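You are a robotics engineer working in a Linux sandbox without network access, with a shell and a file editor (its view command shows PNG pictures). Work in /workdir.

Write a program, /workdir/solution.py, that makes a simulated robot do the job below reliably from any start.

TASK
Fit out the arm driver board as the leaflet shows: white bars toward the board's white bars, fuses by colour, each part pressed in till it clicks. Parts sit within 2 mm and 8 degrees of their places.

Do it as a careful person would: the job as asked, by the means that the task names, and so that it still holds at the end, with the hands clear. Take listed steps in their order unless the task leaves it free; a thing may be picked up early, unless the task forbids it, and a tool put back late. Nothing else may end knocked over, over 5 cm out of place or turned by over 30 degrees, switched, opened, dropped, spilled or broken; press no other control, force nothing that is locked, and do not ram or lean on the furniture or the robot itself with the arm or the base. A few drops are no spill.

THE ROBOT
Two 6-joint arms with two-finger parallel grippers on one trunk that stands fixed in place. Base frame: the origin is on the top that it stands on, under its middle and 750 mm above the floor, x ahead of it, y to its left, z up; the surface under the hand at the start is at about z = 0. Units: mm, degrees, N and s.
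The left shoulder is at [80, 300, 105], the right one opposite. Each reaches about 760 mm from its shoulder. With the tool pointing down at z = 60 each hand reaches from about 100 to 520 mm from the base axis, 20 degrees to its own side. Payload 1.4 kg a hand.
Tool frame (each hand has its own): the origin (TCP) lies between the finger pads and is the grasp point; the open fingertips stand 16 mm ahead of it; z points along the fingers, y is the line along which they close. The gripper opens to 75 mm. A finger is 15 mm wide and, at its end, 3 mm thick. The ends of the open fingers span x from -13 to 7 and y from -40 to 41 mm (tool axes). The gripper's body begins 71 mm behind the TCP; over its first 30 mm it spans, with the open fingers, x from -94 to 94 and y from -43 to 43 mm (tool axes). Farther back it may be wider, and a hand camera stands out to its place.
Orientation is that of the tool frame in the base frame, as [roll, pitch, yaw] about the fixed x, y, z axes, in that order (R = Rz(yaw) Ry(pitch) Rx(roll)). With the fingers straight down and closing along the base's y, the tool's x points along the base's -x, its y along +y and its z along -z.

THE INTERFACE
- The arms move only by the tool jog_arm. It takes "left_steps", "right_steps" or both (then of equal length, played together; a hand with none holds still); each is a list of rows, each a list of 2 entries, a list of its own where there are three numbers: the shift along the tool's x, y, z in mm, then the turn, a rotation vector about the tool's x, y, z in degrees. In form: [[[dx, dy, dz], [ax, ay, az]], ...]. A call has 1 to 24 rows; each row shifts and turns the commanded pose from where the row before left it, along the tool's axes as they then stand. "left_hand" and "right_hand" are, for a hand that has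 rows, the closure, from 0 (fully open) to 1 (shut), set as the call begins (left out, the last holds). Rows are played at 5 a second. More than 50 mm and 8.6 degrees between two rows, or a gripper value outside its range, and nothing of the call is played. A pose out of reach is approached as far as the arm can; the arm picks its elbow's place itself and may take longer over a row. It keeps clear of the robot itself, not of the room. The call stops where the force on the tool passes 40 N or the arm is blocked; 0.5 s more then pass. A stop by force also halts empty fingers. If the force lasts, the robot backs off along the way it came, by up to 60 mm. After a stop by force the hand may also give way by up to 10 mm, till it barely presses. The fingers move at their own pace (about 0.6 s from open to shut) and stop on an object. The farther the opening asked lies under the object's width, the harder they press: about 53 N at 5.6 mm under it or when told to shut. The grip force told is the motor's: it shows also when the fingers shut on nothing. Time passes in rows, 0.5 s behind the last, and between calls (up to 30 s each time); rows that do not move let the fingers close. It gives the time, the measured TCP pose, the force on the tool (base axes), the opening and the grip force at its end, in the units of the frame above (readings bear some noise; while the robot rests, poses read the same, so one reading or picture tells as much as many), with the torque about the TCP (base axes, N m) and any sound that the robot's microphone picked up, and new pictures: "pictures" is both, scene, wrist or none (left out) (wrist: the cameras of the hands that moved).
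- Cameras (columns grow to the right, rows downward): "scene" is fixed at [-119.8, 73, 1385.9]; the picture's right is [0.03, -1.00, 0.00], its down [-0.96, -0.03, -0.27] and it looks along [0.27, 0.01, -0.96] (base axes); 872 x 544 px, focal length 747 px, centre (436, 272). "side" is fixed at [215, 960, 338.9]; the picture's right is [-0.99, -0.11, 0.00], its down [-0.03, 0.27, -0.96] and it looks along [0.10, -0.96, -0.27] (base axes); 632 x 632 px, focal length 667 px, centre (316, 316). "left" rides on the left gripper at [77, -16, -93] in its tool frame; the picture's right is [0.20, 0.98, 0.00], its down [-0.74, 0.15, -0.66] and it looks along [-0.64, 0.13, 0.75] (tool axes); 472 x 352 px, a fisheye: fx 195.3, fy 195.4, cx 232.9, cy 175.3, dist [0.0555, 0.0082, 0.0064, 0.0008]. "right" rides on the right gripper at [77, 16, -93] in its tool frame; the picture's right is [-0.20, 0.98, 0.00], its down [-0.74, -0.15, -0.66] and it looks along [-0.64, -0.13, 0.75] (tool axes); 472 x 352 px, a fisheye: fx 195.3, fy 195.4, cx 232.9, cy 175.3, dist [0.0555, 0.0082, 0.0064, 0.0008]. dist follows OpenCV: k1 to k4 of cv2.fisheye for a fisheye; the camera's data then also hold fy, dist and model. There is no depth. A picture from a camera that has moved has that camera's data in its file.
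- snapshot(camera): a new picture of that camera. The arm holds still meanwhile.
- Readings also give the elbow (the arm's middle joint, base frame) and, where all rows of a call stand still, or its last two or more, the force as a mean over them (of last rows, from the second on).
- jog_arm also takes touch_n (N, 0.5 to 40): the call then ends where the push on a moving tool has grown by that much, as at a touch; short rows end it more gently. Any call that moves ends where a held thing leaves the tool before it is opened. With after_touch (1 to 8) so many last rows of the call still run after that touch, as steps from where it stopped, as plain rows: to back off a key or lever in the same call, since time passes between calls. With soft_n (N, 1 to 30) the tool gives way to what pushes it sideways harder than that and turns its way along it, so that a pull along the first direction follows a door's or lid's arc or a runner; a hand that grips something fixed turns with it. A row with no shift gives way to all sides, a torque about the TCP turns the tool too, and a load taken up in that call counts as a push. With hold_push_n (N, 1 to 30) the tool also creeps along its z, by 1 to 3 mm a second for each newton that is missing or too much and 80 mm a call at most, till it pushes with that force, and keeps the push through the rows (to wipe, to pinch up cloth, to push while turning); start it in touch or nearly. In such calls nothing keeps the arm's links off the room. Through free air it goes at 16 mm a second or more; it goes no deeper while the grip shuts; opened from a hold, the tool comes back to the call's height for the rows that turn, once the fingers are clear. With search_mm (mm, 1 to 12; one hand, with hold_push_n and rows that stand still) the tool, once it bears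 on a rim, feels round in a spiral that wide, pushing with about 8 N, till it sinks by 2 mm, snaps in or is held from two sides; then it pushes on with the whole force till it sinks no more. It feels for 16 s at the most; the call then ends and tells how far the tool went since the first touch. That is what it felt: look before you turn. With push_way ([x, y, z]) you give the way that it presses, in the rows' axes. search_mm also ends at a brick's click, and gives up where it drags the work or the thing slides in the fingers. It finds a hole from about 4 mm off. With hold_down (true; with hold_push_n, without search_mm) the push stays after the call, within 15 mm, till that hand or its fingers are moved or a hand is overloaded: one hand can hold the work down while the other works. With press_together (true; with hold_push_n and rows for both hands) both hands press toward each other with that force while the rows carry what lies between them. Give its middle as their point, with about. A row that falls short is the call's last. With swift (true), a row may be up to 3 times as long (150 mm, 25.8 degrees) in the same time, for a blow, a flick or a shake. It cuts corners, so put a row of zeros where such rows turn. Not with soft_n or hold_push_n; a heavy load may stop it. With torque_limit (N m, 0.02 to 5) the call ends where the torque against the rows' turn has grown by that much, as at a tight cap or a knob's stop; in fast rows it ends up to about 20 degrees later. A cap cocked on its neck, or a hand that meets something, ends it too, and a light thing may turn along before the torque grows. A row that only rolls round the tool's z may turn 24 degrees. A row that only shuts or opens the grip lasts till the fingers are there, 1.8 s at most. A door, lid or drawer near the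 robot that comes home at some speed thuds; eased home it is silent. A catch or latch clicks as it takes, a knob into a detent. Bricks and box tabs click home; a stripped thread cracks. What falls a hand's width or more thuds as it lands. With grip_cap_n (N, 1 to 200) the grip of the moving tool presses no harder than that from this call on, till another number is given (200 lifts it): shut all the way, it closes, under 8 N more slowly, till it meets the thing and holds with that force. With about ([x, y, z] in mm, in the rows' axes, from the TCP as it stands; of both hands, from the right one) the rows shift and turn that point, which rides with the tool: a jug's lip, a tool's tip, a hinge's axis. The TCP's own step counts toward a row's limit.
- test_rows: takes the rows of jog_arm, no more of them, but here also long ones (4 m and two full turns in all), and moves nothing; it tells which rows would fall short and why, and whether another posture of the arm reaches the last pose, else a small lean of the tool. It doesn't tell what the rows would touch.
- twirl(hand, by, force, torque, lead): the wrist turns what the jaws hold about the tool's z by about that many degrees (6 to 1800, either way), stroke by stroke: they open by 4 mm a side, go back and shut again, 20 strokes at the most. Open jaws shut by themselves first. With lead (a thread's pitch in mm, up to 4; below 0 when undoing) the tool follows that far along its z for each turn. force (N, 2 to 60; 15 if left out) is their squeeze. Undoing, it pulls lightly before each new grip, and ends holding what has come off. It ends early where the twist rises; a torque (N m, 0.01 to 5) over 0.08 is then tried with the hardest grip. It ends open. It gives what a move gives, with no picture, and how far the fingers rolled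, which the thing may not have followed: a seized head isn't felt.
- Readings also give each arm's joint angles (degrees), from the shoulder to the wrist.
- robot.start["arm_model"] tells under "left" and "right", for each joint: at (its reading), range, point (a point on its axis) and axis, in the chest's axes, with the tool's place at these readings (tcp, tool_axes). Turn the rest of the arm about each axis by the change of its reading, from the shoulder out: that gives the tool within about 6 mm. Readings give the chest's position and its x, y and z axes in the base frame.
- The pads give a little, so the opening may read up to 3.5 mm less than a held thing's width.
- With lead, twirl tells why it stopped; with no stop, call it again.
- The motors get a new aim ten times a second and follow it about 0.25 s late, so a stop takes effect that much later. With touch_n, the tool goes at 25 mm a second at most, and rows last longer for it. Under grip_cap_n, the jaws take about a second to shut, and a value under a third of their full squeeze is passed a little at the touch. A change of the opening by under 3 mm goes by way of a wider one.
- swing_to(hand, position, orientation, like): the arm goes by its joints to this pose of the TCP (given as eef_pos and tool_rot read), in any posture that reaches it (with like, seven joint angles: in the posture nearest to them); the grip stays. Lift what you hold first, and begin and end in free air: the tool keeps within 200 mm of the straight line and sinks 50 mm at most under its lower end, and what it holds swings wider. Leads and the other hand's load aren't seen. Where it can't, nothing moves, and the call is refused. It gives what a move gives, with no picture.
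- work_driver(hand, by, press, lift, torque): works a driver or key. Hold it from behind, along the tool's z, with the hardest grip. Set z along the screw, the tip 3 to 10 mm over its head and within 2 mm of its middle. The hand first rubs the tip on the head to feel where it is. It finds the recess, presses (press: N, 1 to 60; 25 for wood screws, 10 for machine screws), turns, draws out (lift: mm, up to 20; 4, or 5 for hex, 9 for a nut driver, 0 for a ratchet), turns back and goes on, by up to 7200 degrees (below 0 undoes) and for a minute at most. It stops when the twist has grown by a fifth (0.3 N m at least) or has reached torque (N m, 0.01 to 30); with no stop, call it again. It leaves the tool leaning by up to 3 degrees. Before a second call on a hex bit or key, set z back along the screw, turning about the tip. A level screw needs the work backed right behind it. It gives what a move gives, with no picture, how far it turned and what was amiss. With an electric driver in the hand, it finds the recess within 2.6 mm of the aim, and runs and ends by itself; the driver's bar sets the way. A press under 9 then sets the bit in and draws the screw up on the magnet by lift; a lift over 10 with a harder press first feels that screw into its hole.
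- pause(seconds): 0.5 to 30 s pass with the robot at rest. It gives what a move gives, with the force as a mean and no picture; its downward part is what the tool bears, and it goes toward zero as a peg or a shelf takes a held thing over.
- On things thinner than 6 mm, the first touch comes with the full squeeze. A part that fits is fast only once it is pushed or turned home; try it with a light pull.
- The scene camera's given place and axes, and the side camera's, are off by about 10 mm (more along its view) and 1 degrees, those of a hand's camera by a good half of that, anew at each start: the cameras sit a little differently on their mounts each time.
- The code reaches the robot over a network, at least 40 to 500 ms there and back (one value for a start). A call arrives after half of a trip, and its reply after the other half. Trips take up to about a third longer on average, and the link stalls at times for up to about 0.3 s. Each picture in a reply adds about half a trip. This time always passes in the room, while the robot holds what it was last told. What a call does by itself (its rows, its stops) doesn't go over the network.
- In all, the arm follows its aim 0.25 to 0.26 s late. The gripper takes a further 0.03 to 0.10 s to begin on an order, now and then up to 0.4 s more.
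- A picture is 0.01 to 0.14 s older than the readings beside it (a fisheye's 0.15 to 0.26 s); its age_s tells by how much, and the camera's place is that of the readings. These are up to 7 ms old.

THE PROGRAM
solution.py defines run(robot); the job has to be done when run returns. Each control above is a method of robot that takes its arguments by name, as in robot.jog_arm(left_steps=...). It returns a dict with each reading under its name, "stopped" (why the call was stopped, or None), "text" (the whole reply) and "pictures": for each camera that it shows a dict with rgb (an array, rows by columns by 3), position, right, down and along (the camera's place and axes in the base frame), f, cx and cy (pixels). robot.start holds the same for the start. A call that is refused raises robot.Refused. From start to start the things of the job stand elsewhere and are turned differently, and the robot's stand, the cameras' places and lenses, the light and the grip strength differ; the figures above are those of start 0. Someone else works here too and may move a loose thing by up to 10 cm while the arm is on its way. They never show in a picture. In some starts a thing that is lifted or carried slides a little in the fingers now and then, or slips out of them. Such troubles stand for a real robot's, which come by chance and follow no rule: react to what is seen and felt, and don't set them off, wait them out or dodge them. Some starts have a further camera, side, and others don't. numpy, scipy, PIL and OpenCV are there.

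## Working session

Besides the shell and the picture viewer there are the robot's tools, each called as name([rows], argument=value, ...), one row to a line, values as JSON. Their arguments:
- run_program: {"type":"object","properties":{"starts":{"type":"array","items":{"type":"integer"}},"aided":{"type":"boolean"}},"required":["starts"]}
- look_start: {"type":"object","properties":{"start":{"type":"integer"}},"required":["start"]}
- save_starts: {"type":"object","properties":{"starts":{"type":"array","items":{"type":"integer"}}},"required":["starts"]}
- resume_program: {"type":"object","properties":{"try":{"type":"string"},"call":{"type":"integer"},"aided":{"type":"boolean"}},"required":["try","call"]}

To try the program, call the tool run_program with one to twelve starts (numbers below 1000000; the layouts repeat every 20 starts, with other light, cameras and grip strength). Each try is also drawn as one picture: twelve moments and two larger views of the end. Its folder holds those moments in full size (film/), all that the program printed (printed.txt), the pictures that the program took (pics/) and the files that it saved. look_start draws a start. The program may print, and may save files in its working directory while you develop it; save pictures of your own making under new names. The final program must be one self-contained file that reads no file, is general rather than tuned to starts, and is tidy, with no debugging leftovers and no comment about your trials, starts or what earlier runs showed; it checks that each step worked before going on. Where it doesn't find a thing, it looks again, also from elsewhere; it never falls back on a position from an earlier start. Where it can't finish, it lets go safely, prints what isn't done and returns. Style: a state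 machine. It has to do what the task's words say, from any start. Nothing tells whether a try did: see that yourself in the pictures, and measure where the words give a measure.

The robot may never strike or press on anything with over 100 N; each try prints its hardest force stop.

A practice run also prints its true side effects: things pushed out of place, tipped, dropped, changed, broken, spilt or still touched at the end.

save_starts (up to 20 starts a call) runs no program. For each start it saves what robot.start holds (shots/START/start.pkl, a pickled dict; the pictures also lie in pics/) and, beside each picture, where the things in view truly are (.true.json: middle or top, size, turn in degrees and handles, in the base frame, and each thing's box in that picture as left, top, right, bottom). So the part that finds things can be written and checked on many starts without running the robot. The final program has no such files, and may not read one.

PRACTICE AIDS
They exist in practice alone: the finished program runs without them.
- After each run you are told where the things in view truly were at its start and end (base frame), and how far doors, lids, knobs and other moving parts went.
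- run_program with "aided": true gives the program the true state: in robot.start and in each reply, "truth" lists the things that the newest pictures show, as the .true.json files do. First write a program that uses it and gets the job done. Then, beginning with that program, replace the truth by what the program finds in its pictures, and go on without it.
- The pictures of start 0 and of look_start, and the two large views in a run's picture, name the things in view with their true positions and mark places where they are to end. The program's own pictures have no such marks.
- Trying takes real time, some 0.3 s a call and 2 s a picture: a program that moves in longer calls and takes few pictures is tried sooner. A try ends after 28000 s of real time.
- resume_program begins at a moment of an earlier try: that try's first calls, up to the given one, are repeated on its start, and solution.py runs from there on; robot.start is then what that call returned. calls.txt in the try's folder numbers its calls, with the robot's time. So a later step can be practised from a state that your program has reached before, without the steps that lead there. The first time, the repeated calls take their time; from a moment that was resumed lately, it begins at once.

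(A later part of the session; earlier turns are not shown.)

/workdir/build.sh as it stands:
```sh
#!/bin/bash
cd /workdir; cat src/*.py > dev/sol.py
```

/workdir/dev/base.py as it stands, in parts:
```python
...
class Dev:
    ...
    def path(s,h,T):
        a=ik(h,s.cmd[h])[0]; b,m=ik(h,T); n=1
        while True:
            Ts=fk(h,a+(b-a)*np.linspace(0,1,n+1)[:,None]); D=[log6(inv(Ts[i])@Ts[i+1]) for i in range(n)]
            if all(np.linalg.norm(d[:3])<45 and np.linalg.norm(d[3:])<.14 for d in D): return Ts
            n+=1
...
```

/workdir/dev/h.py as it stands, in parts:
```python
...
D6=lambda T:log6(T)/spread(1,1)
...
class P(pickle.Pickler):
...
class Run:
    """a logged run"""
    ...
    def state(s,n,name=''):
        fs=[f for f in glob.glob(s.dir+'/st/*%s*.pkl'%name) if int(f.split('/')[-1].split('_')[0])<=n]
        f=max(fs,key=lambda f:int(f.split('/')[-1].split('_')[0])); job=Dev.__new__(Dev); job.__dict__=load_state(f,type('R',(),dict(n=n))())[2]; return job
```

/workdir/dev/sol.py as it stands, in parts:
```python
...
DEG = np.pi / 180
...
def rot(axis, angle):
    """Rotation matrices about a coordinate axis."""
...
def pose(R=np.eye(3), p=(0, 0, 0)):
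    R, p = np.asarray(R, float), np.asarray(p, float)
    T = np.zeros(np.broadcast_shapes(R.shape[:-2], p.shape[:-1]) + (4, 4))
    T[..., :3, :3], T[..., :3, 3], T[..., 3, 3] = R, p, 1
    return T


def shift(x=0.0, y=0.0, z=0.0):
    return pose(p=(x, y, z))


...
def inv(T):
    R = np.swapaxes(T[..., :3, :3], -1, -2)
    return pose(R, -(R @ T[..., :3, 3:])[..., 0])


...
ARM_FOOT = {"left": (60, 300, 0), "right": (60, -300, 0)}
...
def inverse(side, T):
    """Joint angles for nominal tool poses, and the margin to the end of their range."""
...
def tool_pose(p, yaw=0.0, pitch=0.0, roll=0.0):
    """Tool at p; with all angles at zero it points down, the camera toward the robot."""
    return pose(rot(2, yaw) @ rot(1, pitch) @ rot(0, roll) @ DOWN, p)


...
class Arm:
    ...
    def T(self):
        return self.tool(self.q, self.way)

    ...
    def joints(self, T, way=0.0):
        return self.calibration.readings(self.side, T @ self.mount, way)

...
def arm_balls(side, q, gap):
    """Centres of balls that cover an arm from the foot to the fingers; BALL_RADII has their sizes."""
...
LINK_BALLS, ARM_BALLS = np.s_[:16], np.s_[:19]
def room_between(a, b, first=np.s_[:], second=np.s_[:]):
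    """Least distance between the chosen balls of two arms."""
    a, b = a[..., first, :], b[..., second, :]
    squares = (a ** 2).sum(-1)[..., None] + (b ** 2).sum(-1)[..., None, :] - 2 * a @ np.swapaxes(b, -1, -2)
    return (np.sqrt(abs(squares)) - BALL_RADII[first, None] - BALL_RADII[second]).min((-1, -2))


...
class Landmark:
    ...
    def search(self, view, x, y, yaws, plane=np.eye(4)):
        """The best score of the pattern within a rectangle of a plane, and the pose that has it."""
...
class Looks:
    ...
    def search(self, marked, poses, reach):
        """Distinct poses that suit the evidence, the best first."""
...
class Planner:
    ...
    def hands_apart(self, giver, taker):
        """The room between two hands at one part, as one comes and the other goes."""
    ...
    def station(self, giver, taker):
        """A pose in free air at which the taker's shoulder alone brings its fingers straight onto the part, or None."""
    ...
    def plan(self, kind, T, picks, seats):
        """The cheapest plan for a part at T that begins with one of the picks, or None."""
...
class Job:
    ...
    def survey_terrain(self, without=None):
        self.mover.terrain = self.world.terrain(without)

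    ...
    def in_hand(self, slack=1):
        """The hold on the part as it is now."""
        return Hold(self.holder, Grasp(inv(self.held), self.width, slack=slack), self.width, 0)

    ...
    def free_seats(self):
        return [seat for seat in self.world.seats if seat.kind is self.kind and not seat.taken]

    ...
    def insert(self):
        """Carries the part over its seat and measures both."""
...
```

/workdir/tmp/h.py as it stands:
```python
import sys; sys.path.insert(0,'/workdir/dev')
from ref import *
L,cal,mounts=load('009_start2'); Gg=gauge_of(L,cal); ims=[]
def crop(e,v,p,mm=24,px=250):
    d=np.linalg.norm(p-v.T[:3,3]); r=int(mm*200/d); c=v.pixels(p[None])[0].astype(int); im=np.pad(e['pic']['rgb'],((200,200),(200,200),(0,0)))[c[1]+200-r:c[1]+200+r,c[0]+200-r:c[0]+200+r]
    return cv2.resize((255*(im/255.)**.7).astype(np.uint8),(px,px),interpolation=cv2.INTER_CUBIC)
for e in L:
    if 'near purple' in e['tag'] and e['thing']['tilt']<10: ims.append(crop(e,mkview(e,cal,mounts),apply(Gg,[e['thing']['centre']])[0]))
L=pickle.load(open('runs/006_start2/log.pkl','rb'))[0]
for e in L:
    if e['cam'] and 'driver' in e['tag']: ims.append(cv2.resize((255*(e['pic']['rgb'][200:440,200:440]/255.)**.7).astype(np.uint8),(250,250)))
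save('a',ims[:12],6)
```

```bash
cd /workdir; cat src/e_room.py; sed -n '/^class Match/,$p' src/b_vision.py
```

```text
# ------------------------------------------------------------------ clearance

def finger_points(gap):
    """Points on both fingers, dense near the tips."""
    sections = np.array(FINGER)
    points = []
    for z in (TIP, TIP - 2.5, 9, 4, -2, -9, -17, -26, -36, -46, -55):
        low, high, inner, thin, thick = (np.interp(-z, -sections[:, 0], column) for column in sections.T[1:])
        rounding = 2.5 * (z == TIP)
        for share in np.linspace(0, 1, 4 if z > -10 else 3):
            x = low + rounding + share * (high - low - 2 * rounding)
            faces = (inner, thin + share * (thick - thin)) if z > 0 or share == 0 else (thin + share * (thick - thin),)
            points += [(x, side * (gap / 2 + y), z) for y in faces for side in (-1, 1)]
    return np.array(points)


def body_points(side):
    """Points on the gripper's body and on its camera."""
    y = -16 if side == "left" else 16
    body = itertools.product((-94, -60, -25, 12), (-48, -16, 16, 48), (-66,))
    back = itertools.product((-94, 12), (-48, 0, 48), (-95,))
    camera = [(x, y + dy, z) for x, z in ((96, -82), (66, -92), (108, -106), (70, -125)) for dy in (-19, 19)]
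    return np.array([*body, *back, *camera], float)


def arm_balls(side, q, gap):
    """Centres of balls that cover an arm from the foot to the fingers; BALL_RADII has their sizes."""
    frames, y = links(side, q), gap / 2
    pairs = (-70, 25, -82), (-15, 25, -82), (-70, y + 10, -58), (-18, y + 10, -55), (-22, y + 5, -24), (-3, y + 1, 0)
    hand = [(-44, 0, -120), (30, 0, -125), (84, -16 if side == "left" else 16, -106)]
    hand += [(x, sign * across, z) for x, across, z in pairs for sign in (-1, 1)]
    spots = ((0, [(0, 0, -75), (0, 0, -35)]), (1, [(0, 0, z) for z in range(0, 265, 44)]),
             (2, [(x, 0, 60) for x in (50, 110, 160, 205, 245)]), (3, [(0, 0, -74), (62, 0, -74)]), (6, hand))
    return np.concatenate([apply(frames[link], points) for link, points in spots], -2)


BALL_RADII = np.r_[42, 42, 46, [36] * 5, 54, 52, 36, 34, 36, 46, 44, 44, 40, 22, 30, np.repeat([34, 34, 27, 27, 23, 17], 2)]
SHOULDER_BALLS, WRIST_BALLS, HAND_BALLS = np.s_[:8], np.s_[10:17], np.s_[16:]
LINK_BALLS, ARM_BALLS = np.s_[:16], np.s_[:19]


def room_between(a, b, first=np.s_[:], second=np.s_[:]):
    """Least distance between the chosen balls of two arms."""
    a, b = a[..., first, :], b[..., second, :]
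    squares = (a ** 2).sum(-1)[..., None] + (b ** 2).sum(-1)[..., None, :] - 2 * a @ np.swapaxes(b, -1, -2)
    return (np.sqrt(abs(squares)) - BALL_RADII[first, None] - BALL_RADII[second]).min((-1, -2))


class Terrain:
    """Heights of all that stands on the table, in cells of 1 mm."""

    LOW, SIZE, TALL = np.array([-200, -950]), np.array([1000, 1900]), 255
    RADII = np.array([0, 1, 2, 3, 5, 8, 12, 17, 24, 33, 45, 62])

    def __init__(self, floors, obstacles):
        """Takes lists of convex solids, as their corners: those to stand on, and those to keep clear of."""
        self.floor, layers = self.heights(floors), [self.heights(obstacles)]
        for step in np.diff(self.RADII):
            grown = layers[-1]
            for k in range(step):
                shape = cv2.MORPH_CROSS if (self.RADII[len(layers) - 1] + k) % 2 else cv2.MORPH_RECT
                grown = cv2.dilate(grown, cv2.getStructuringElement(shape, (3, 3)))
            layers.append(grown)
        self.layers = np.stack(layers, -1)

    def heights(self, solids):
        heights = np.zeros(self.SIZE, np.uint8)
        for corners in sorted(solids, key=lambda corners: corners[:, 2].max()):
            outline = cv2.convexHull((corners[:, :2] - self.LOW)[:, ::-1].round().astype(np.int32))
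            cv2.fillConvexPoly(heights, outline, int(np.clip(round(corners[:, 2].max()), 0, self.TALL)))
        return heights

    def cells(self, points):
        index = np.clip(points[..., :2] - self.LOW + 0.5, 0, self.SIZE - 1).astype(int)
        return index[..., 0], index[..., 1]

    def distance(self, points):
        """From points to the nearest obstacle, up to the largest radius."""
        tops = self.layers[self.cells(points)]
        rise = np.maximum(points[..., 2:].astype(np.float32) - tops, 0)
        rise[tops == 0], rise[tops == self.TALL] = 99, 0
        across = np.r_[0, (self.RADII[1:] + self.RADII[:-1]) / 2].astype(np.float32)
        return np.sqrt((rise ** 2 + across ** 2).min(-1))

    def height(self, points):
        """Of points over the floor under them."""
        return points[..., 2] - self.floor[self.cells(points)]

    def in_sight(self, points, eyes):
        """Whether nothing stands between points and eyes, but for what is right at the points."""
        rays = eyes - points
        steps = np.minimum(np.array([22, 30, 40, 52, 68, 90, 120, 160]) / np.linalg.norm(rays, axis=-1)[..., None], 1)
        way = points[..., None, :] + rays[..., None, :] * steps[..., None]
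        return (way[..., 2] > self.layers[self.cells(way) + (3,)]).all(-1)

    def room(self, T, points):
        """What is left between tool points and the obstacles, and between them and the floor.

        Points far from the fingertips are placed less exactly, and so need more.
        """
        need = 0.5 + 0.06 * np.linalg.norm(points - (0, 0, TIP), axis=1)
        world = apply(T, points)
        return (self.distance(world) - need).min(-1), (self.height(world) - need).min(-1)

    def arm_room(self, balls):
        """What is left around an arm's wrist and forearm, and between its hand and its own shoulder."""
        wrist = balls[..., WRIST_BALLS, :]
        outside = (np.minimum(self.distance(wrist), wrist[..., 2]) - BALL_RADII[WRIST_BALLS]).min(-1)
        return np.minimum(2 * outside, room_between(balls, balls, SHOULDER_BALLS, HAND_BALLS))


class Blocked(Exception):
    """There is no way to do what was asked."""


class Mover:
    """Moves the two arms clear of the terrain and of each other."""

    ROOM = 18
    STRAY = 22  # is added over the floor, for parts that are not where they were seen
    SHY = 8     # is added between the arms

    def __init__(self, robot, calibration):
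        self.ear, self.terrain, self.random = Ear(), None, np.random.default_rng(1)
        self.arms = [Arm(robot, side, calibration, self.ear) for side in SIDES]

    def other(self, arm):
        return self.arms[arm is self.arms[0]]

    @staticmethod
    def points(arm, gap):
        return np.vstack([finger_points(gap), body_points(arm.side)])

    def room(self, arm, q, gap=None, alone=False):
        """The least room around an arm and its load, at each of the joint readings q."""
        if len(q) > 100:
            return np.concatenate([self.room(arm, half, gap, alone) for half in np.array_split(q, 2)])
        gap, other = arm.gap if gap is None else gap, self.other(arm)
        beside, above = self.terrain.room(arm.tool(q), np.vstack([self.points(arm, gap), arm.load]))
        balls = arm_balls(arm.side, q, max(gap, arm.gap))
        rooms = [beside, above - self.STRAY, self.terrain.arm_room(balls)]
        if not alone:
            rooms.append(room_between(balls, arm_balls(other.side, other.q, other.gap)) - self.SHY)
        return np.min(rooms, 0)

    def ease(self, arm):
        """Takes an arm that is in a tight spot a little way toward where it has more room."""
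        now = self.room(arm, arm.q[None])[0]
        steps = self.random.normal(size=(400, 6)) * self.random.uniform(1, 6, (400, 1)) * DEG
        steps = steps[inverse(arm.side, forward(arm.side, arm.q + steps))[1] > 0.03]
        if now < self.ROOM and len(steps):
            rooms = np.array([self.room(arm, arm.q + share * steps) for share in (0.15, 0.4, 0.7, 1)])
            gains = (np.minimum(rooms, self.ROOM + 10).mean(0) - now) * (rooms.min(0) > now - 0.5)
            if gains.max() > 1:
                arm.follow(arm.arc(arm.q, arm.q + steps[gains.argmax()], 15), free=False)

    def route(self, arm, goal, gap):
        """The shortest of many random ways that keeps its room."""
        ends = np.array([arm.q, goal])
        least = np.minimum(self.room(arm, ends, gap) - 1, self.ROOM)
        ways = [ends]
        for scale in (0.3, 0.6, 1.0, 1.5):
            for shares in ([0.5], [0.1, 0.9], [0, 0.5, 1], [0], [1]):
                noise = self.random.normal(size=(40, len(shares), 6)) * scale * DEG * np.array([10, 22, 22, 25, 20, 15])
                vias = np.clip(arm.q + np.outer(shares, goal - arm.q) + noise, *(JOINT_RANGE + (0.06, -0.06)).T)
                vias = vias[inverse(arm.side, forward(arm.side, vias))[1].min(1) > 0.03]
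                ways += [np.vstack([arm.q, via, goal]) for via in vias]
        ways.sort(key=lambda way: np.linalg.norm(np.diff(way, axis=0) * (4, 4, 3, 2, 2, 1), axis=1).sum())
        for way in ways:
            fine = np.vstack([arm.arc(a, b, 14, 5) for a, b in zip(way, way[1:])])
            along = np.cumsum(np.linalg.norm(np.diff(forward(arm.side, fine)[:, :3, 3], axis=0, prepend=0), axis=1))
            need = np.minimum(np.minimum(least[0] + 0.1 * (along - along[0]), least[1] + 0.1 * (along[-1] - along)),
                              self.ROOM)
            if all((self.room(arm, fine[k::4], gap) >= need[k::4]).all() for k in range(min(4, len(fine)))):
                return np.vstack([arm.arc(a, b) for a, b in zip(way, way[1:])])
        raise Blocked("no free way")

    def travel(self, arm, goal, **options):
        if arm.adrift:
            arm.resync()
        return arm.follow(self.route(arm, goal, options.get("gap")), **options)

    def vantages(self, arm, aims, distances, count=3000):
        """Random joint readings from which the camera looks down on one of the aims, with the cameras' poses."""
        draw = self.random.uniform
        cameras = tool_pose((0, 0, 0), draw(-np.pi, np.pi, count), draw(-45, 30, count) * DEG,
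                            draw(-25, 25, count) * DEG) @ arm.mount
        rays = arm.lens.rays(draw(110, 360, count), draw(40, 140, count)).T
        offsets = (cameras[:, :3, :3] @ rays[..., None])[..., 0] * draw(*distances, (count, 1))
        cameras[:, :3, 3] = self.random.choice(aims, count) - offsets
        q, margin = arm.joints(cameras @ inv(arm.mount))
        good = (margin > 0.07) & (offsets[:, 2] < -0.45 * np.linalg.norm(offsets, axis=1))
        return q[good], cameras[good]

    @staticmethod
    def sharpness(arm, cameras, points):
        """How well each camera would see each point: pixels to the mm across and along the table, in the mean."""
        local = apply(inv(cameras), points)
        at = np.clip(arm.lens.project(local), 0, arm.lens.size - 1).astype(int)
        distance = np.linalg.norm(local, axis=-1)
        steepness = np.clip((cameras[..., None, 2, 3] - points[:, 2]) / distance, 0, 1)
        return arm.lens.valid[at[..., 1], at[..., 0]] * arm.lens.focal[0] / distance * np.sqrt(steepness)

    def go_to_best(self, arm, q, scores, room, **options):
        """Goes to the best of the joint readings q that has room and a way to it, and tells whether there was one."""
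        order = np.argsort(-(scores - 0.04 * np.linalg.norm(q - arm.q, axis=1)))
        for first in range(0, len(order), 100):
            batch = order[first:first + 100]
            for i in batch[self.room(arm, q[batch]) > room][:2]:
                try:
                    self.travel(arm, q[i], **options)
                    return True
                except Blocked:
                    continue
        return False

    def look_from_best(self, arm, q, scores, room=14):
        if not self.go_to_best(arm, q, scores, room, still=2, pictures="wrist"):
            raise Blocked("no place to look from")
        return arm.view()
class Match:
    """How well a model at pose T explains a patch, with the colours of its regions left free."""

    def __init__(self, patch, model, T, stiffness=1.0):
        self.patch, self.model, self.T = patch, model, T
        self.noise, self.band = (0.06, 3) if patch.step == 1 else (0.1, 5)
        self.near, label = patch.near.copy(), patch.label.copy()
        patch.cast(model, T, self.near, label, len(patch.colours))
        expected = np.vstack([patch.colours, model.colours(T)])
        present = np.bincount(label.ravel(), minlength=len(expected)) > 0
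        present[0] = True
        self.used = np.flatnonzero(present)
        self.label = (np.cumsum(present) - 1)[label]
        self.own = self.used >= len(patch.colours)
        self.regions, count = self.used[self.own] - len(patch.colours), len(self.used)
        shares = np.bincount((patch.cell * count + self.label).ravel(), minlength=patch.valid.size * count)
        shares = smooth(shares.astype(np.float32).reshape(patch.height, patch.width, -1) / patch.FINE ** 2, patch.blur)
        self.cover = shares[..., self.own].sum(-1)
        self.area = (self.cover * patch.valid).sum()
        bare = (shares[..., 0] > 0.97) & (patch.valid > 0.9)
        if patch.step == 1 or not bare.any():
            self.ground = fill(patch.image, bare)
        else:
            self.ground = np.broadcast_to(np.median(patch.image[bare], 0), patch.image.shape)
        self.shares, seen = shares, (patch.image - shares[..., :1] * self.ground).reshape(-1, 3)
        self.valid = patch.valid * (1 - 0.9 * shares[..., self.own] @ model.rough[self.regions])
        shares, valid = shares[..., 1:].reshape(len(seen), -1), self.valid.ravel()
        self.expected, weight = expected[self.used[1:]], valid
        for _ in range(2):
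            weighted = shares * weight[:, None]
            self.colours = np.linalg.solve(weighted.T @ shares + stiffness * np.eye(count - 1),
                                           weighted.T @ seen + stiffness * self.expected).astype(np.float32)
            rest = seen - shares @ self.colours
            weight = valid / (1 + (rest ** 2).sum(1) / (3 * self.noise) ** 2)
        self.areas, self.rest = valid @ shares, rest.reshape(patch.image.shape)
        self.trust = weight.reshape(patch.height, patch.width, 1)
        self.detail = self.high_pass(self.rest)
        error = (self.detail ** 2).sum(-1).ravel() / self.noise ** 2
        self.weight, self.cost = valid / (1 + error), valid @ np.log1p(error)

    def high_pass(self, image):
        """Takes out slow changes of light, such as shadows and sheen."""
        return image - smooth(image * self.trust, self.band) / (smooth(self.trust, self.band) + 1e-4)

    def edges(self, *images):
        """A weight that is high along the model's edges, and the fine detail of the images."""
        valid = self.patch.valid[..., None]
        lines = smooth(np.abs(np.gradient(self.shares[..., self.own], axis=(0, 1))).sum((0, 3)), 1)
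        details = [(image - smooth(image * valid, 2) / (smooth(valid, 2) + 1e-4)) * valid for image in images]
        return np.minimum(lines / 0.3, 1) * self.valid ** 2, *details

    def painted(self, colours):
        return self.shares[..., 1:] @ colours.astype(np.float32) + self.shares[..., :1] * self.ground

    def agreement(self):
        """How well the picture's edges correlate with those of the model in its paint."""
        weight, drawn, seen = self.edges(self.painted(self.expected), self.patch.image)
        both, first, second = ((weight * (a * b).sum(-1)).sum() for a, b in ((drawn, seen), (drawn, drawn), (seen, seen)))
        return both / np.sqrt(first * second + 1e-9)

    def lengths(self):
        """Lengths in mm along the model's edges, by contrast.

        They are: what the picture has, what the model leaves over of that, what the model has in its paint,
        and how much of that the picture has in the same hues.
        """
        colours, mirrors = self.expected.copy(), np.flatnonzero(self.own[1:])[self.model.mirror[self.regions]]
        colours[mirrors] = self.colours[mirrors]
        tones = (tone(image) * np.float32((1, 2.5, 2.5)) for image in (self.painted(colours), self.patch.image))
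        weight, whole, left, *hues = self.edges(self.patch.image, self.rest.astype(np.float32), *tones)
        drawn, seen = (detail / np.sqrt((detail ** 2).sum(-1, keepdims=True) + 0.11 ** 2) for detail in hues)
        strengths = [np.log1p((detail ** 2).sum(-1) / 0.04 ** 2) for detail in (whole, left)]
        view = self.patch.view
        scale = np.linalg.norm(view.T[:3, 3] - self.T[:3, 3]) / view.focal[0]
        return [scale * (weight * each).sum() for each in (*strengths, (drawn ** 2).sum(-1), (drawn * seen).sum(-1))]

    def slopes(self):
        """Change of the picture with a step of the pose in the model's own frame."""
        patch = self.patch
        T = inv(patch.view.T) @ self.T
        label, near, cell, width = self.label.ravel(), self.near.ravel(), patch.cell.ravel(), self.label.shape[1]
        table, ground = np.vstack([(0, 0, 0), self.colours]).astype(np.float32), self.ground.reshape(-1, 3)
        slopes = np.zeros(patch.valid.size * 18)
        for axis, stride in enumerate((1, width)):
            a = np.flatnonzero(label[:-stride] != label[stride:])
            a = a[a % width < width - 1]
            front = np.where(near[a] > near[a + stride], a, a + stride)
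            a, front = a[self.own[label[front]]], front[self.own[label[front]]]
            b = a + stride
            points = (patch.rays.reshape(3, -1)[:, front] / near[front]).T.astype(float)
            at = patch.view.project(points + 0.01 * np.vstack([(0, 0, 0), T[:3, :3].T])[:, None])[..., axis]
            flow = (at[1:] - at[0]).T * 100 / (patch.step * patch.FINE)
            flow = np.hstack([flow, np.cross(apply(inv(T), points), flow)])
            before, after = (np.where(label[i, None] == 0, ground[cell[i]], table[label[i]]) for i in (a, b))
            change = ((before - after)[:, :, None] * flow[:, None, :]).ravel() / 2
            for i in (a, b):
                slopes += np.bincount((cell[i][:, None] * 18 + np.arange(18)).ravel(), change, slopes.size)
        slopes = slopes.astype(np.float32).reshape(patch.height, patch.width, 18)
        return self.high_pass(smooth(slopes, patch.blur)).reshape(-1, 6)

    def normal_equations(self):
        slopes = self.slopes()
        weighted = slopes * np.repeat(self.weight, 3)[:, None] / self.noise ** 2
        return (weighted.T @ slopes).astype(float), (weighted.T @ self.detail.ravel()).astype(float)


@dataclass
class Fit:
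    T: np.ndarray
    information: np.ndarray
    matches: list

    @property
    def agreement(self):
        return np.average([match.agreement() for match in self.matches],
                          weights=[np.sqrt(match.area) + 1e-6 for match in self.matches])

    @cached_property
    def lengths(self):
        return np.mean([match.lengths() for match in self.matches], 0)

    @property
    def explained(self):
        """How much of the pictures' edges the model accounts for, in whatever colours."""
        return self.lengths[0] - self.lengths[1]

    @property
    def share(self):
        return self.explained / (self.lengths[0] + 1e-6)

    @property
    def support(self):
        """The share of the model's edges that the pictures have in the right hues."""
        return self.lengths[3] / (self.lengths[2] + 1e-6)

    @property
    def merit(self):
        """Tells the right one from other poses of the same model."""
        return self.explained + 3 * self.lengths[3] - self.lengths[2]


def fit(views, model, T, sigma, levels=((2, 5), (1, 5)), scenery=(), stiffness=1.0, wobble=0.0):
    """Moves a model from T until it matches the views, coarse to fine.

    Sigma tells how far it may be from T, in its own axes; the cameras may be off by about `wobble` mm, all or each.
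    """
    start, prior = T, np.diag(1 / sigma ** 2) if sigma.ndim == 1 else np.linalg.inv(sigma)
    play = np.array([np.diag(spread(mm, 0.3 * mm) ** 2) for mm in np.broadcast_to(wobble, len(views))])
    offsets = np.zeros((len(views), 6))
    for step, rounds in levels:
        patches = [Patch(view, apply(T, model.points), 7 * step, step) for view in views]
        for patch in patches:
            patch.set_scenery([*scenery, *patch.view.scenery])
        for _ in range(rounds):
            matches = [Match(patch, model, T @ exp6(offset), stiffness) for patch, offset in zip(patches, offsets)]
            normals, pulls = map(np.array, zip(*(match.normal_equations() for match in matches)))
            yields = np.linalg.inv(np.eye(6) + normals @ play)
            pulls = 1.3 * pulls + np.einsum("nij,nj->ni", normals, offsets)
            information = (yields @ normals).sum(0)
            move = np.linalg.solve(information + prior,
                                   np.einsum("nij,nj->i", yields, pulls) + prior @ log6(inv(T) @ start))
            T, before = T @ exp6(move), offsets
            offsets = np.einsum("nij,nj->ni", play @ yields, pulls - normals @ move)
            change = move + offsets - before
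            if np.einsum("ni,nij,nj", change, normals, change) < 0.5 * len(views):
                break
    return Fit(T, information, matches)
```

```bash
cd /workdir; sed -n '/^class View/,/^class Patch/p' src/b_vision.py; cat dev/ed.py; ls runs | tail -12
```

```text
class View:
    """A fisheye picture and the pose of its camera."""

    BLUR = 0.85

    def __init__(self, picture, T):
        self.image, self.T, self.scenery = picture["rgb"].astype(np.float32) / 255, T, []
        self.focal = np.array([picture["f"], picture["fy"]])
        self.centre = np.array([picture["cx"], picture["cy"]])
        self.angles = np.linspace(0, 2.2, 600)
        self.radii = self.angles * np.polyval(list(picture["dist"][::-1]) + [1], self.angles ** 2)
        height, width = self.image.shape[:2]
        self.size = np.array([width, height])
        u, v = np.meshgrid(np.arange(width), np.arange(height))
        self.valid = (np.hypot(u - width / 2, v - height / 2) < width / 2 - 8).astype(np.float32)
        pixels = self.image[::4, ::4]
        bare = (np.ptp(pixels, axis=-1) < 0.16 * pixels.max(-1)) & (pixels.min(-1) > 0.2)
        bare &= np.tensordot(T[2, :3], self.rays(u[::4, ::4], v[::4, ::4]), 1) < -0.3
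        if bare.sum() > 300:
            self.image *= 0.65 / np.median(pixels[bare])

    def project(self, points):
        """Pixels of points given in the camera's frame."""
        r = np.hypot(points[..., 0], points[..., 1]) + 1e-9
        radius = np.interp(np.arctan2(r, points[..., 2]), self.angles, self.radii)
        return points[..., :2] * (radius / r)[..., None] * self.focal + self.centre

    def pixels(self, points):
        """Pixels of points given in the world."""
        return self.project((points - self.T[:3, 3]) @ self.T[:3, :3])

    def rays(self, u, v):
        x, y = (u - self.centre[0]) / self.focal[0], (v - self.centre[1]) / self.focal[1]
        r = np.hypot(x, y) + 1e-9
        angle = np.interp(r, self.radii, self.angles)
        return np.stack([x * np.sin(angle) / r, y * np.sin(angle) / r, np.cos(angle)])

    def sample(self, points, image=None):
        """Colours at a grid of world points, and where they are valid."""
        at = self.pixels(points).astype(np.float32)
        source = self.image if image is None else image
        return cv2.remap(source, at, None, cv2.INTER_LINEAR), cv2.remap(self.valid, at, None, cv2.INTER_LINEAR) > 0.99

    def hide(self, model, T, margin):
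        """A copy of the view in which a model, grown by some pixels, is masked out."""
        mask = np.zeros(self.valid.shape, np.uint8)
        for corners in np.split(self.pixels(apply(T, model.points)), model.starts[1:]):
            cv2.fillConvexPoly(mask, cv2.convexHull(corners.round().astype(np.int32)), 1)
        view = copy.copy(self)
        view.valid = self.valid * (1 - cv2.dilate(mask, np.ones((2 * margin + 1,) * 2, np.uint8)))
        return view

    def share_seen(self, points):
        return self.sample(points[None])[1].mean()


TONE_AXES = np.array([(1 / 3, 1 / 3, 1 / 3), (0.707, -0.707, 0), (0.408, 0.408, -0.816)], np.float32).T


def tone(colours):
    """Brightness and two axes of hue, all logarithmic."""
    return np.log(np.maximum(colours, 0) + 0.06).astype(np.float32) @ TONE_AXES


def smooth(image, sigma):
    size = 2 * int(2.6 * sigma + 0.5) + 1
    return cv2.GaussianBlur(image, (size, size), sigma, borderType=cv2.BORDER_REPLICATE).reshape(image.shape)


def fill(image, known):
    """Spreads the known pixels into the rest."""
    weight = known.astype(np.float32)[..., None] + 1e-9
    both = np.concatenate([image * weight, weight], -1)
    total = both + both.mean((0, 1)) * 1e-5
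    for k, sigma in enumerate((1.2, 3, 8)):
        total += smooth(both, sigma) * 0.03 ** (k + 1)
    return total[..., :3] / total[..., 3:]


class Patch:
def sub(f,a,b,cnt=1):
    f='/workdir/'+f; s=open(f).read(); assert a in s,(f,a); open(f,'w').write(s.replace(a,b) if cnt==0 else s.replace(a,b,cnt))
def between(f,a,b,new):
    f='/workdir/'+f; s=open(f).read(); i=s.index(a); j=s.index(b,i) if b else len(s); open(f,'w').write(s[:i]+new+s[j:])
021_start12
021_start4
021_start6
021_start8
022_start13
022_start14
022_start15
022_start21
022_start3
022_start5
022_start7
022_start9
```

```bash
cd /workdir; awk '/^\[40[0-9] /{p=1} /^\[46[0-9] /{p=0} p' runs/022_start13/dev.txt | grep -v trim | cut -c1-190 | head -70
```

```text
[403 1293s cpu 187 real 2506,292M] route relay
   plan 6.2 down[143. -12.] | r w22 g0 c0.0 p[-0. -8. 23.] z[0.  1.  0.1] | r w22 g12 c0.0 p[-0. -8. 23.] z[0.  1.  0.1]
[403 1293s cpu 192 real 2511,292M] set_down relay
   404 held d[-0.13 -1.59  0.16 -3.88  0.23 -0.18] ag 0.47 ex 6 | slid d[-0.25 -4.15 -0.   -8.2   0.58 -0.69] ex 87
[409 1313s cpu 192 real 2540,292M] locate relay
   measure relay [164.19   7.19   8.18] ag 0.33 ex 582 col 0.77 tilt 90
[412 1325s cpu 194 real 2553,292M] decide relay
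   plan 4.0 hand[ 274. -179.  239.] | l w22 g12 c0.4 p[ 0.  9. 13.] z[ 0.  -1.   0.3] | r w16 g7 c0.5 p[-2.  0. 34.] z[ 0.  0. -1.]
[412 1325s cpu 194 real 2554,292M] pick relay
   415 hover d[ 0.4  -0.72  1.52  0.24 -0.86 -0.57] ag 0.70 ex 424
   418 at d[-1.74  0.06 -1.43 -0.38 -0.12 -0.33]
   419 grip gap 21.8 of 22.5
   420 held d[-0.29  1.84  1.02  0.62 -0.24  1.49] ag 0.71 ex 354
[420 1349s cpu 195 real 2580,292M] route relay
   plan 6.5 down[268. 231.] | l w22 g0 c0.0 p[ 1.  8. 10.] z[-0.  -1.   0.3] | l w22 g12 c0.1 p[ 1.  8. 10.] z[-0.  -1.   0.3]
[420 1349s cpu 201 real 2588,292M] set_down relay
   421 held d[ 0.04 -0.27 -0.09 -0.39  0.08 -0.61] ag 0.80 ex 593
[425 1370s cpu 202 real 2614,292M] locate relay
   measure relay [262.89 243.4   13.24] ag 0.43 ex 539 col 0.78 tilt 90
[427 1377s cpu 203 real 2623,292M] decide relay
   plan 5.0 hand[ 265. -173.  228.] | l w22 g12 c1.4 p[ 0.  9. 13.] z[ 0.  -1.   0.3] | r w16 g7 c0.5 p[-2.  0. 34.] z[ 0.  0. -1.]
[427 1377s cpu 204 real 2624,292M] pick relay
   428 hover d[ 1.14  1.07 -0.33 -0.63  0.16  0.43] ag 0.71 ex 454
   434 at d[ 1.95  0.02 -0.53  1.3   0.39  0.36]
   435 grip gap 22.0 of 22.5
   436 held d[-0.52  0.23  0.46  1.1   0.69 -2.21] ag 0.81 ex 513
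[436 1400s cpu 204 real 2643,292M] route relay
   plan 6.7 down[194. -70.] | l w22 g0 c0.0 p[-0. 10. 15.] z[ 0.  -1.   0.3] | l w22 g12 c0.2 p[-0. 10. 15.] z[ 0.  -1.   0.3]
[436 1400s cpu 211 real 2650,293M] set_down relay
   437 held d[-0.01  0.04  0.03 -0.75  0.06 -0.39] ag 0.78 ex 487
[441 1420s cpu 211 real 2676,293M] locate relay
   measure relay [221.2  -61.4    7.86] ag 0.49 ex 443 col 0.36 tilt 90
[447 1444s cpu 212 real 2703,293M] decide relay
   plan 4.2 hand[207. -92. 216.] | l w22 g12 c0.4 p[ 0.  8. 10.] z[ 0.  -1.   0.3] | r w16 g7 c0.8 p[-4.  0. 40.] z[ 0.3  0.  -1. ]
[447 1444s cpu 213 real 2704,293M] pick relay
   450 hover d[-0.57 -0.11  0.87 -0.47 -0.53 -0.46] ag 0.61 ex 319
   453 at d[ 2.47 -1.56 -0.32  0.2  -0.08 -0.37]
   454 grip gap 21.8 of 22.5
   455 held d[ 0.91 -0.55  0.24  0.88 -1.01 -0.12] ag 0.53 ex 289
[455 1471s cpu 214 real 2728,293M] route relay
   plan 3.5 hand[206. -54. 174.] | l w22 g0 c0.0 p[-1.  9.  7.] z[ 0.  -1.   0.3] | r w16 g7 c0.5 p[-4.  0. 37.] z[ 0.3  0.  -1. ]
[455 1471s cpu 215 real 2729,293M] hand_over relay
   456 held d[-0.12  0.64  0.03  1.7  -0.05  0.24] ag 0.64 ex 170 | slid d[-0.19  0.95 -1.18  0.56  0.25  0.13] ex 188
   457 offered d[-1.02  2.85 -0.65 -3.13  0.7  -0.12] ag 0.61 ex 376
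   458 offered d[-0.61 -0.5   0.08 -1.13 -0.06 -0.61] ag 0.59 ex 390
   460 at d[ 1.88 -4.17 -0.84 -0.49  0.9  -0.05]
   ** 460 the fingers did not get to their place
```

```bash
cd /workdir; export OMP_NUM_THREADS=1 OPENBLAS_NUM_THREADS=1; ./build.sh; cat > tmp/r1.py <<'E'
import sys; sys.path.insert(0,'/workdir/dev')
from h import *
R=Run('022_start13')
for n in (420,436):
    j=R.state(n,'route'); j.survey_terrain(); P=j.planner
    pick=j.in_hand()
    seatings=P.seatings(j.free_seats(), j.kind.grasps+[pick.grasp])
    print(n,len(seatings),[ (s.T[:2,3],h.arm.side) for s,T,h in seatings][:1])
    c=0
    for seat,goal,put in seatings:
        if put.arm is not pick.arm:
            d=pick.grasp.T[:3,2]@put.grasp.T[:3,2]
            if -0.6<d<0.3:
                r=P.hands_apart(pick,put)
                print('  ',put.arm.side,put.grasp.width,put.grasp.T[:3,3].round(),put.grasp.T[:3,2].round(1),'cost %.1f dot %.2f room %.1f'%(put.cost,d,r), P.station(pick,put) is not None if r>0 else '')
E
python3 tmp/r1.py 2>&1 | head -60
```

```text
420 72 [(array([43. , -5.6]), 'right')]
   right 15.5 [-4.  0. 33.] [ 0.3  0.  -1. ] cost 0.4 dot -0.26 room 3.6 False
   right 15.5 [-2.  0. 34.] [ 0.  0. -1.] cost 0.5 dot -0.27 room 2.9 False
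   right 15.5 [-4.  0. 37.] [ 0.3  0.  -1. ] cost 0.5 dot -0.26 room 5.0 False
   right 22.5 [ 0. -2. 34.] [ 0.  0. -1.] cost 0.6 dot -0.27 room -1.0 
   right 22.5 [ 0. -4. 33.] [ 0.   0.3 -1. ] cost 0.6 dot -0.51 room -1.1 
   right 15.5 [-2.  0. 38.] [ 0.  0. -1.] cost 0.6 dot -0.27 room 5.4 False
   right 15.5 [-1.  0. 26.] [ 0.  0. -1.] cost 0.7 dot -0.27 room 1.5 False
   right 15.5 [-4.  0. 36.] [ 0.3  0.  -1. ] cost 0.7 dot -0.26 room 4.8 False
   right 22.5 [ 0. -4. 37.] [ 0.   0.3 -1. ] cost 0.7 dot -0.51 room 1.2 False
   right 22.5 [ 0. -2. 38.] [ 0.  0. -1.] cost 0.8 dot -0.27 room 2.2 False
   right 15.5 [-4.  0. 40.] [ 0.3  0.  -1. ] cost 0.8 dot -0.26 room 5.7 False
   right 15.5 [-1.  0. 37.] [ 0.  0. -1.] cost 0.8 dot -0.27 room 4.9 False
   right 22.5 [ 0. -4. 36.] [ 0.   0.3 -1. ] cost 0.9 dot -0.51 room 0.4 False
   right 15.5 [-4.  0. 25.] [ 0.3  0.  -1. ] cost 0.9 dot -0.26 room 2.5 False
   right 22.5 [ 0. -1. 37.] [ 0.  0. -1.] cost 1.0 dot -0.27 room 1.1 False
   right 15.5 [-1.  0. 41.] [ 0.  0. -1.] cost 1.0 dot -0.27 room 6.2 False
   right 22.5 [ 0. -4. 40.] [ 0.   0.3 -1. ] cost 1.0 dot -0.51 room 4.1 False
   right 22.5 [ 0. -1. 26.] [ 0.  0. -1.] cost 1.1 dot -0.27 room -2.6 
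   right 22.5 [ 0. -1. 41.] [ 0.  0. -1.] cost 1.1 dot -0.27 room 4.8 False
   right 15.5 [-2.  0. 23.] [ 0.  0. -1.] cost 1.3 dot -0.27 room 0.6 False
   right 22.5 [ 0. -4. 25.] [ 0.   0.3 -1. ] cost 1.5 dot -0.51 room -2.6 
   right 15.5 [-6.  0. 32.] [ 0.5  0.  -0.9] cost 1.6 dot -0.24 room 4.0 False
   right 15.5 [-6.  0. 36.] [ 0.5  0.  -0.9] cost 1.7 dot -0.24 room 5.3 False
   right 15.5 [-7.  0. 35.] [ 0.5  0.  -0.9] cost 1.9 dot -0.24 room 4.6 False
   right 15.5 [-7.  0. 39.] [ 0.5  0.  -0.9] cost 2.0 dot -0.24 room 5.4 False
   right 15.5 [-7.  0. 24.] [ 0.5  0.  -0.9] cost 2.5 dot -0.24 room 0.6 False
   right 15.5 [-4.  0. 33.] [ 0.3  0.  -1. ] cost 0.4 dot -0.26 room 3.6 False
   right 15.5 [-4.  0. 37.] [ 0.3  0.  -1. ] cost 0.5 dot -0.26 room 5.0 False
   right 22.5 [ 0. -4. 33.] [ 0.   0.3 -1. ] cost 0.6 dot -0.51 room -1.1 
   right 15.5 [-4.  0. 36.] [ 0.3  0.  -1. ] cost 0.7 dot -0.26 room 4.8 False
   right 22.5 [ 0. -4. 37.] [ 0.   0.3 -1. ] cost 0.7 dot -0.51 room 1.2 False
   right 15.5 [-4.  0. 40.] [ 0.3  0.  -1. ] cost 0.8 dot -0.26 room 5.7 False
   right 22.5 [ 0. -4. 36.] [ 0.   0.3 -1. ] cost 0.9 dot -0.51 room 0.4 False
   right 15.5 [-2.  0. 34.] [ 0.  0. -1.] cost 0.9 dot -0.27 room 2.9 False
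   right 15.5 [-4.  0. 25.] [ 0.3  0.  -1. ] cost 0.9 dot -0.26 room 2.5 False
   right 22.5 [ 0. -2. 34.] [ 0.  0. -1.] cost 1.0 dot -0.27 room -1.0 
   right 22.5 [ 0. -4. 40.] [ 0.   0.3 -1. ] cost 1.0 dot -0.51 room 4.1 False
   right 22.5 [ 0. -2. 38.] [ 0.  0. -1.] cost 1.1 dot -0.27 room 2.2 False
   right 15.5 [-1.  0. 26.] [ 0.  0. -1.] cost 1.2 dot -0.27 room 1.5 False
   right 22.5 [ 0. -1. 37.] [ 0.  0. -1.] cost 1.3 dot -0.27 room 1.1 False
   right 22.5 [ 0. -1. 26.] [ 0.  0. -1.] cost 1.4 dot -0.27 room -2.6 
   right 22.5 [ 0. -4. 25.] [ 0.   0.3 -1. ] cost 1.5 dot -0.51 room -2.6 
   right 22.5 [ 0. -1. 41.] [ 0.  0. -1.] cost 1.5 dot -0.27 room 4.8 False
   right 22.5 [ 0. -1. 34.] [ 0.   0.3 -1. ] cost 1.6 dot -0.51 room -0.8 
   right 15.5 [-6.  0. 32.] [ 0.5  0.  -0.9] cost 1.6 dot -0.24 room 4.0 False
   right 22.5 [ 0. -1. 38.] [ 0.   0.3 -1. ] cost 1.7 dot -0.51 room 3.0 False
   right 15.5 [-2.  0. 23.] [ 0.  0. -1.] cost 1.7 dot -0.27 room 0.6 False
   right 15.5 [-6.  0. 36.] [ 0.5  0.  -0.9] cost 1.7 dot -0.24 room 5.3 False
   right 22.5 [ 0. -2. 37.] [ 0.   0.3 -1. ] cost 1.9 dot -0.51 room 1.3 False
   right 15.5 [-7.  0. 35.] [ 0.5  0.  -0.9] cost 1.9 dot -0.24 room 4.6 False
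   right 22.5 [ 0. -2. 41.] [ 0.   0.3 -1. ] cost 2.0 dot -0.51 room 5.0 False
   right 15.5 [-7.  0. 39.] [ 0.5  0.  -0.9] cost 2.0 dot -0.24 room 5.4 False
   right 22.5 [ 0. -2. 26.] [ 0.   0.3 -1. ] cost 2.4 dot -0.51 room -2.9 
   right 15.5 [-7.  0. 24.] [ 0.5  0.  -0.9] cost 2.5 dot -0.24 room 0.6 False
436 72 [(array([43. , -5.6]), 'right')]
   right 15.5 [-4.  0. 33.] [ 0.3  0.  -1. ] cost 0.4 dot -0.27 room 3.6 False
   right 15.5 [-2.  0. 34.] [ 0.  0. -1.] cost 0.5 dot -0.28 room 2.6 False
   right 15.5 [-4.  0. 37.] [ 0.3  0.  -1. ] cost 0.5 dot -0.27 room 4.2 False
   right 22.5 [ 0. -2. 34.] [ 0.  0. -1.] cost 0.6 dot -0.28 room -2.2 
```

```bash
cd /workdir; export OMP_NUM_THREADS=1 OPENBLAS_NUM_THREADS=1; cat > tmp/r2.py <<'E'
import sys; sys.path.insert(0,'/workdir/dev')
from h import *
R=Run('022_start13')
def station(self, giver, taker,count=3000):
    mover, draw = self.mover, self.random.uniform
    spots = draw((150, -230, 90), (440, 230, 270 if giver.grasp.T[:3, 2] @ taker.grasp.T[:3, 2] > -0.1 else 400), (count, 3))
    out = spots - ARM_FOOT[taker.arm.side]
    bearing = np.arctan2(out[:, 1], out[:, 0])
    pitch = -np.arctan2(out[:, 2] - 105, np.hypot(out[:, 0], out[:, 1]) - 20) + draw(-5, 5, count) * DEG
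    tools = tool_pose(spots, bearing, pitch, draw(-5, 5, count) * DEG) @ pose(rot(2, draw(-2, 2, count)))
    stations = tools @ inv(taker.grasp.T)
    n=[]
    for hold in (giver, taker):
        stations = stations[inverse(hold.arm.side, stations @ hold.grasp.T)[1] > 0.08]; n.append(len(stations))
    if not len(stations): return print(n)
    balls, S = [], []
    for hold in (giver, taker):
        q, margins = hold.arm.joints(np.array([stations @ hold.grasp.T @ shift(z=-back) for back in (0, 70)]))
        room = np.min([mover.room(hold.arm, each, hold.grasp.width, True) for each in q], 0)
        S+=[margins.min(0), room / 70]
        balls.append(arm_balls(hold.arm.side, q[0], hold.grasp.width + 9))
    for a, b in (balls, balls[::-1]):
        S+=[room_between(a, b, ARM_BALLS) / 70, (room_between(a, b, LINK_BALLS) - 18) / 70]
    S=np.array(S); i=S.min(0).argmax(); print(n,(S.min(0)>0.07).sum(),S[:,i],S.max(1),stations[i,:3,3])
for n in (420,436,455):
    j=R.state(n,'route'); j.survey_terrain(); P=j.planner
    pick=j.in_hand(); put=j.plan.put
    print(n,D6(inv(j.plan.pick.grasp.T)@pick.grasp.T))
    for p in (j.plan.pick,pick):
        station(P,p,put); station(P,p,put,30000)
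E
python3 tmp/r2.py 2>&1 | head -60
```

```text
420 [-3.26 -0.55 -0.04 -1.38  0.5  -0.61]
[37, 17] 0 [0.08 1.27 0.05 1.26 0.74 1.38 1.29 1.09] [0.18 1.28 0.05 1.26 0.79 1.43 1.34 1.42] [ 234.4  -124.17  228.39]
[401, 215] 0 [0.17 1.27 0.07 1.26 0.75 1.39 1.32 1.24] [0.2  1.29 0.1  1.26 0.81 1.44 1.34 1.49] [ 261.2  -144.8   287.12]
[38, 22] 0 [0.07 1.27 0.01 1.26 0.78 1.43 1.36 1.48] [0.15 1.27 0.05 1.26 0.78 1.44 1.36 1.48] [ 314.85 -208.27  322.55]
[359, 193] 0 [0.11 1.26 0.04 1.26 0.75 1.41 1.36 1.26] [0.27 1.34 0.08 1.26 0.81 1.46 1.37 1.47] [ 262.25 -108.06  303.46]
436 [ 1.34  0.04 -0.75  1.96  1.5   1.25]
[29, 16] 0 [-0.03  1.26 -0.04  1.26  0.72  1.37  1.31  1.12] [ 0.19  1.27 -0.    1.26  0.78  1.41  1.33  1.47] [258.29 -42.53 281.47]
[392, 214] 0 [0.09 1.26 0.05 1.26 0.76 1.39 1.3  1.33] [0.32 1.34 0.09 1.26 0.8  1.44 1.34 1.49] [ 251.92 -204.    252.41]
[53, 34] 0 [-0.05  1.26  0.05  1.26  0.79  1.4   1.27  1.06] [0.23 1.27 0.1  1.26 0.84 1.44 1.36 1.49] [ 195.83 -110.61  225.95]
[366, 204] 0 [0.08 1.27 0.06 1.26 0.81 1.39 1.26 1.36] [0.23 1.28 0.11 1.26 0.87 1.48 1.36 1.55] [ 297.82 -196.15  213.48]
455 [ 2.65 -0.8  -1.04 -0.38 -0.95 -0.95]
[697, 288] 2 [0.4  0.54 0.07 1.26 0.82 1.16 0.9  1.15] [0.9  1.26 0.09 1.28 0.94 1.28 1.02 1.25] [ 216.24 -155.96  177.46]
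[7137, 3017] 23 [0.25 1.26 0.1  0.41 0.86 1.2  0.97 0.99] [0.93 1.28 0.1  1.28 0.98 1.3  1.04 1.27] [173.71 -48.91 270.39]
[658, 259] 3 [0.3  0.36 0.08 1.26 0.86 1.2  0.97 1.17] [0.93 1.27 0.08 1.28 0.99 1.33 1.06 1.3 ] [ 305.8  -151.01  167.51]
[6902, 2931] 31 [0.38 1.26 0.1  0.41 0.86 1.2  0.99 1.  ] [0.95 1.28 0.11 1.28 1.02 1.32 1.1  1.33] [155.62 -56.26 200.32]
```

```bash
cd /workdir; awk '/^\[455 /{p=1} /^\[48[0-9] /{p=0} p' runs/022_start13/dev.txt | cut -c1-190 | head -50; grep -h -A0 ' at d' runs/022_start*/dev.txt | python3 -c "
import sys,re,numpy as np
A=np.array([[float(x) for x in re.search(r'\[(.*)\]',l).group(1).split()] for l in sys.stdin]);print(len(A),A.mean(0).round(2),A.std(0).round(2),np.percentile(np.linalg.norm(A[:,:3],axis=1),[50,90,95,99]).round(1))"; grep -h '\*\*' runs/022_start*/dev.txt | sed 's/\*\* [0-9]* //; s/[0-9.]\+ mm/N/g' | sort | uniq -c | sort -rn
```

```text
[455 1471s cpu 214 real 2728,293M] route relay
   plan 3.5 hand[206. -54. 174.] | l w22 g0 c0.0 p[-1.  9.  7.] z[ 0.  -1.   0.3] | r w16 g7 c0.5 p[-4.  0. 37.] z[ 0.3  0.  -1. ]
[455 1471s cpu 215 real 2729,293M] hand_over relay
   456 held d[-0.12  0.64  0.03  1.7  -0.05  0.24] ag 0.64 ex 170 | slid d[-0.19  0.95 -1.18  0.56  0.25  0.13] ex 188
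   457 offered d[-1.02  2.85 -0.65 -3.13  0.7  -0.12] ag 0.61 ex 376
   458 offered d[-0.61 -0.5   0.08 -1.13 -0.06 -0.61] ag 0.59 ex 390
      trim [ 4.29  2.02 -0.8 ]
      trim [-0.5   0.5  -0.56]
   460 at d[ 1.88 -4.17 -0.84 -0.49  0.9  -0.05]
   ** 460 the fingers did not get to their place
[463 1494s cpu 215 real 2761,293M] route relay
   plan 3.5 hand[ 248. -187.  174.] | l w22 g0 c0.0 p[-1.  8.  7.] z[ 0.  -1.   0.3] | r w16 g7 c0.5 p[-4.  0. 37.] z[ 0.3  0.  -1. ]
[463 1494s cpu 216 real 2762,293M] hand_over relay
   465 held d[-0.06  0.05 -0.53 -0.18  0.05 -0.22] ag 0.68 ex 292
   466 offered d[ 0.83  3.79  1.01 -2.86  0.53  0.09] ag 0.45 ex 330
   467 offered d[-0.11 -0.2   0.37  0.33  1.53  0.58] ag 0.52 ex 261
      trim [ 2.93 -0.39  1.27]
      trim [ 0.57 -0.61  0.23]
      trim [-0.6  -1.04 -0.03]
      trim [-3.   -0.7  -0.18]
      trim [-2.53  0.22 -0.26]
      trim [-1.02 -0.33 -0.23]
      trim [-0.19 -0.29 -0.19]
   474 at d[ 2.71 -0.9  -0.55  0.99 -2.16 -1.76]
   475 grip gap 14.8 of 15.5
   478 held d[ 7.86  1.14 -7.    2.09 -5.42  0.18] ag 0.54 ex 356 | slid d[-1.64 -0.05 -2.75  0.77  5.08 -1.72] ex 454
[478 1528s cpu 217 real 2806,293M] route relay
   plan 0.5 seat[43. -6.] | r w16 g0 c0.0 p[-13.   1.  47.] z[ 0.3 -0.  -1. ] | r w16 g7 c0.5 p[-13.   1.  47.] z[ 0.3 -0.  -1. ]
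[478 1528s cpu 217 real 2807,293M] insert relay
   480 board d[ 0.83 -0.31  0.17  0.11 -0.11  0.14] ag 0.64 ex 4853
   480 held d[-1.73 -0.04  0.17 -0.1   2.11  0.14] ag 0.48 ex 479 | slid d[-0.61  0.28  0.97  0.   -0.65  1.  ] ex 499
     69    it did not click
     25    it has to be held otherwise
     21    it has moved
     10    it is not where it was
      6    none is in sight
      5    the fingers did not get to their place
      5    the board or the part has shifted
      5    it cannot be taken where it lies
      4    the fingers stopped at N, not at N
      2    press: out of reach
      1    the board has moved
      1    pick: stopped in row 3 (right hand): the force on the tool passed its limit at 40 N (the readings are from after the stop); the commanded pose is now the measured one
      1    no way to its seat as it is held
      1    it slipped out of the fingersTraceback (most recent call last):
  File "<string>", line 3, in <module>
    A=np.array([[float(x) for x in re.search(r'\[(.*)\]',l).group(1).split()] for l in sys.stdin]);print(len(A),A.mean(0).round(2),A.std(0).round(2),np.percentile(np.linalg.norm(A[:,:3],axis=1),[50,90,95,99]).round(1))
                                   ^^^^^^^^^^^^^^^^^^^^^^^^^^^^^^
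AttributeError: 'NoneType' object has no attribute 'group'
```

```bash
cd /workdir; export OMP_NUM_THREADS=1 OPENBLAS_NUM_THREADS=1; cat tmp/a1.py; grep -B3 'out of reach' runs/022_start*/dev.txt | cut -c1-260
```

```text
import sys; sys.path.insert(0,'dev')
from h import *
for s in sys.argv[1:]:
    R=Run(s); ok=[]
    for n,name,k,r in R.trace:
        q={x:inverse(x,read_pose(r,x))[0] for x in SIDES}; b={x:arm_balls(x,q[x],r[x+'_finger_gap']) for x in SIDES}
        d=np.linalg.norm(b['left'][:,None]-b['right'],axis=-1)-BALL_RADII[:,None]-BALL_RADII
        i,j=np.unravel_index(d.argmin(),d.shape); own=min(room_between(b[x],b[x],SHOULDER_BALLS,HAND_BALLS) for x in SIDES)
        if 'out of reach' in r['text'] or r.get('stopped'): print(s,n,[x[0] for x in k if 'steps' in x],'room %.0f'%d.min(),i,j,'own %.0f'%own,'F%.0f'%max(np.linalg.norm(r[x+'_force']) for x in SIDES))
        else: ok.append((d.min(),own,room_between(b['left'],b['right'],ARM_BALLS),room_between(b['right'],b['left'],ARM_BALLS)))
    ok=np.array(ok); print('  fine: own',np.unique(ok[:,1].round())[:6],'arm balls',np.unique(ok[:,2:].min(1).round())[:12])
runs/022_start15/dev.txt-   554 board d[-0.92 -2.43 -3.47 -0.7   0.31  0.01] ag 0.65 ex 6368
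runs/022_start15/dev.txt-   554 held d[-1.15 -0.31  0.4  -0.5   1.16 -0.22] ag 0.41 ex 273 | slid d[-1.78 -0.16  1.08  0.16  1.27 -0.09] ex 313
runs/022_start15/dev.txt-   554 offset [-0.02  1.04  0.83 -1.    1.33 -0.75]
runs/022_start15/dev.txt:   ! 555 left hand out of reach, approached as far as the arm can : row 4 (row 4: the arm would meet the other arm; short by 6.0 mm and 1.0 degrees)
runs/022_start15/dev.txt:   ** 555 press: out of reach
--
runs/022_start7/dev.txt-      trim [-0.07  0.46 -0.01]
runs/022_start7/dev.txt-[127 516s cpu 123 real 927,266M] press display
runs/022_start7/dev.txt-   127 aim [-0. -0.] left [-0.07  0.46 -0.01]
runs/022_start7/dev.txt:   ! 128 right hand out of reach, approached as far as the arm can : row 16 (row 16: the arm would meet the robot's body; short by 7.0 mm and 2.0 degrees)
runs/022_start7/dev.txt-   ! 128 heard : snap
runs/022_start7/dev.txt:   ** 128 press: out of reach
```

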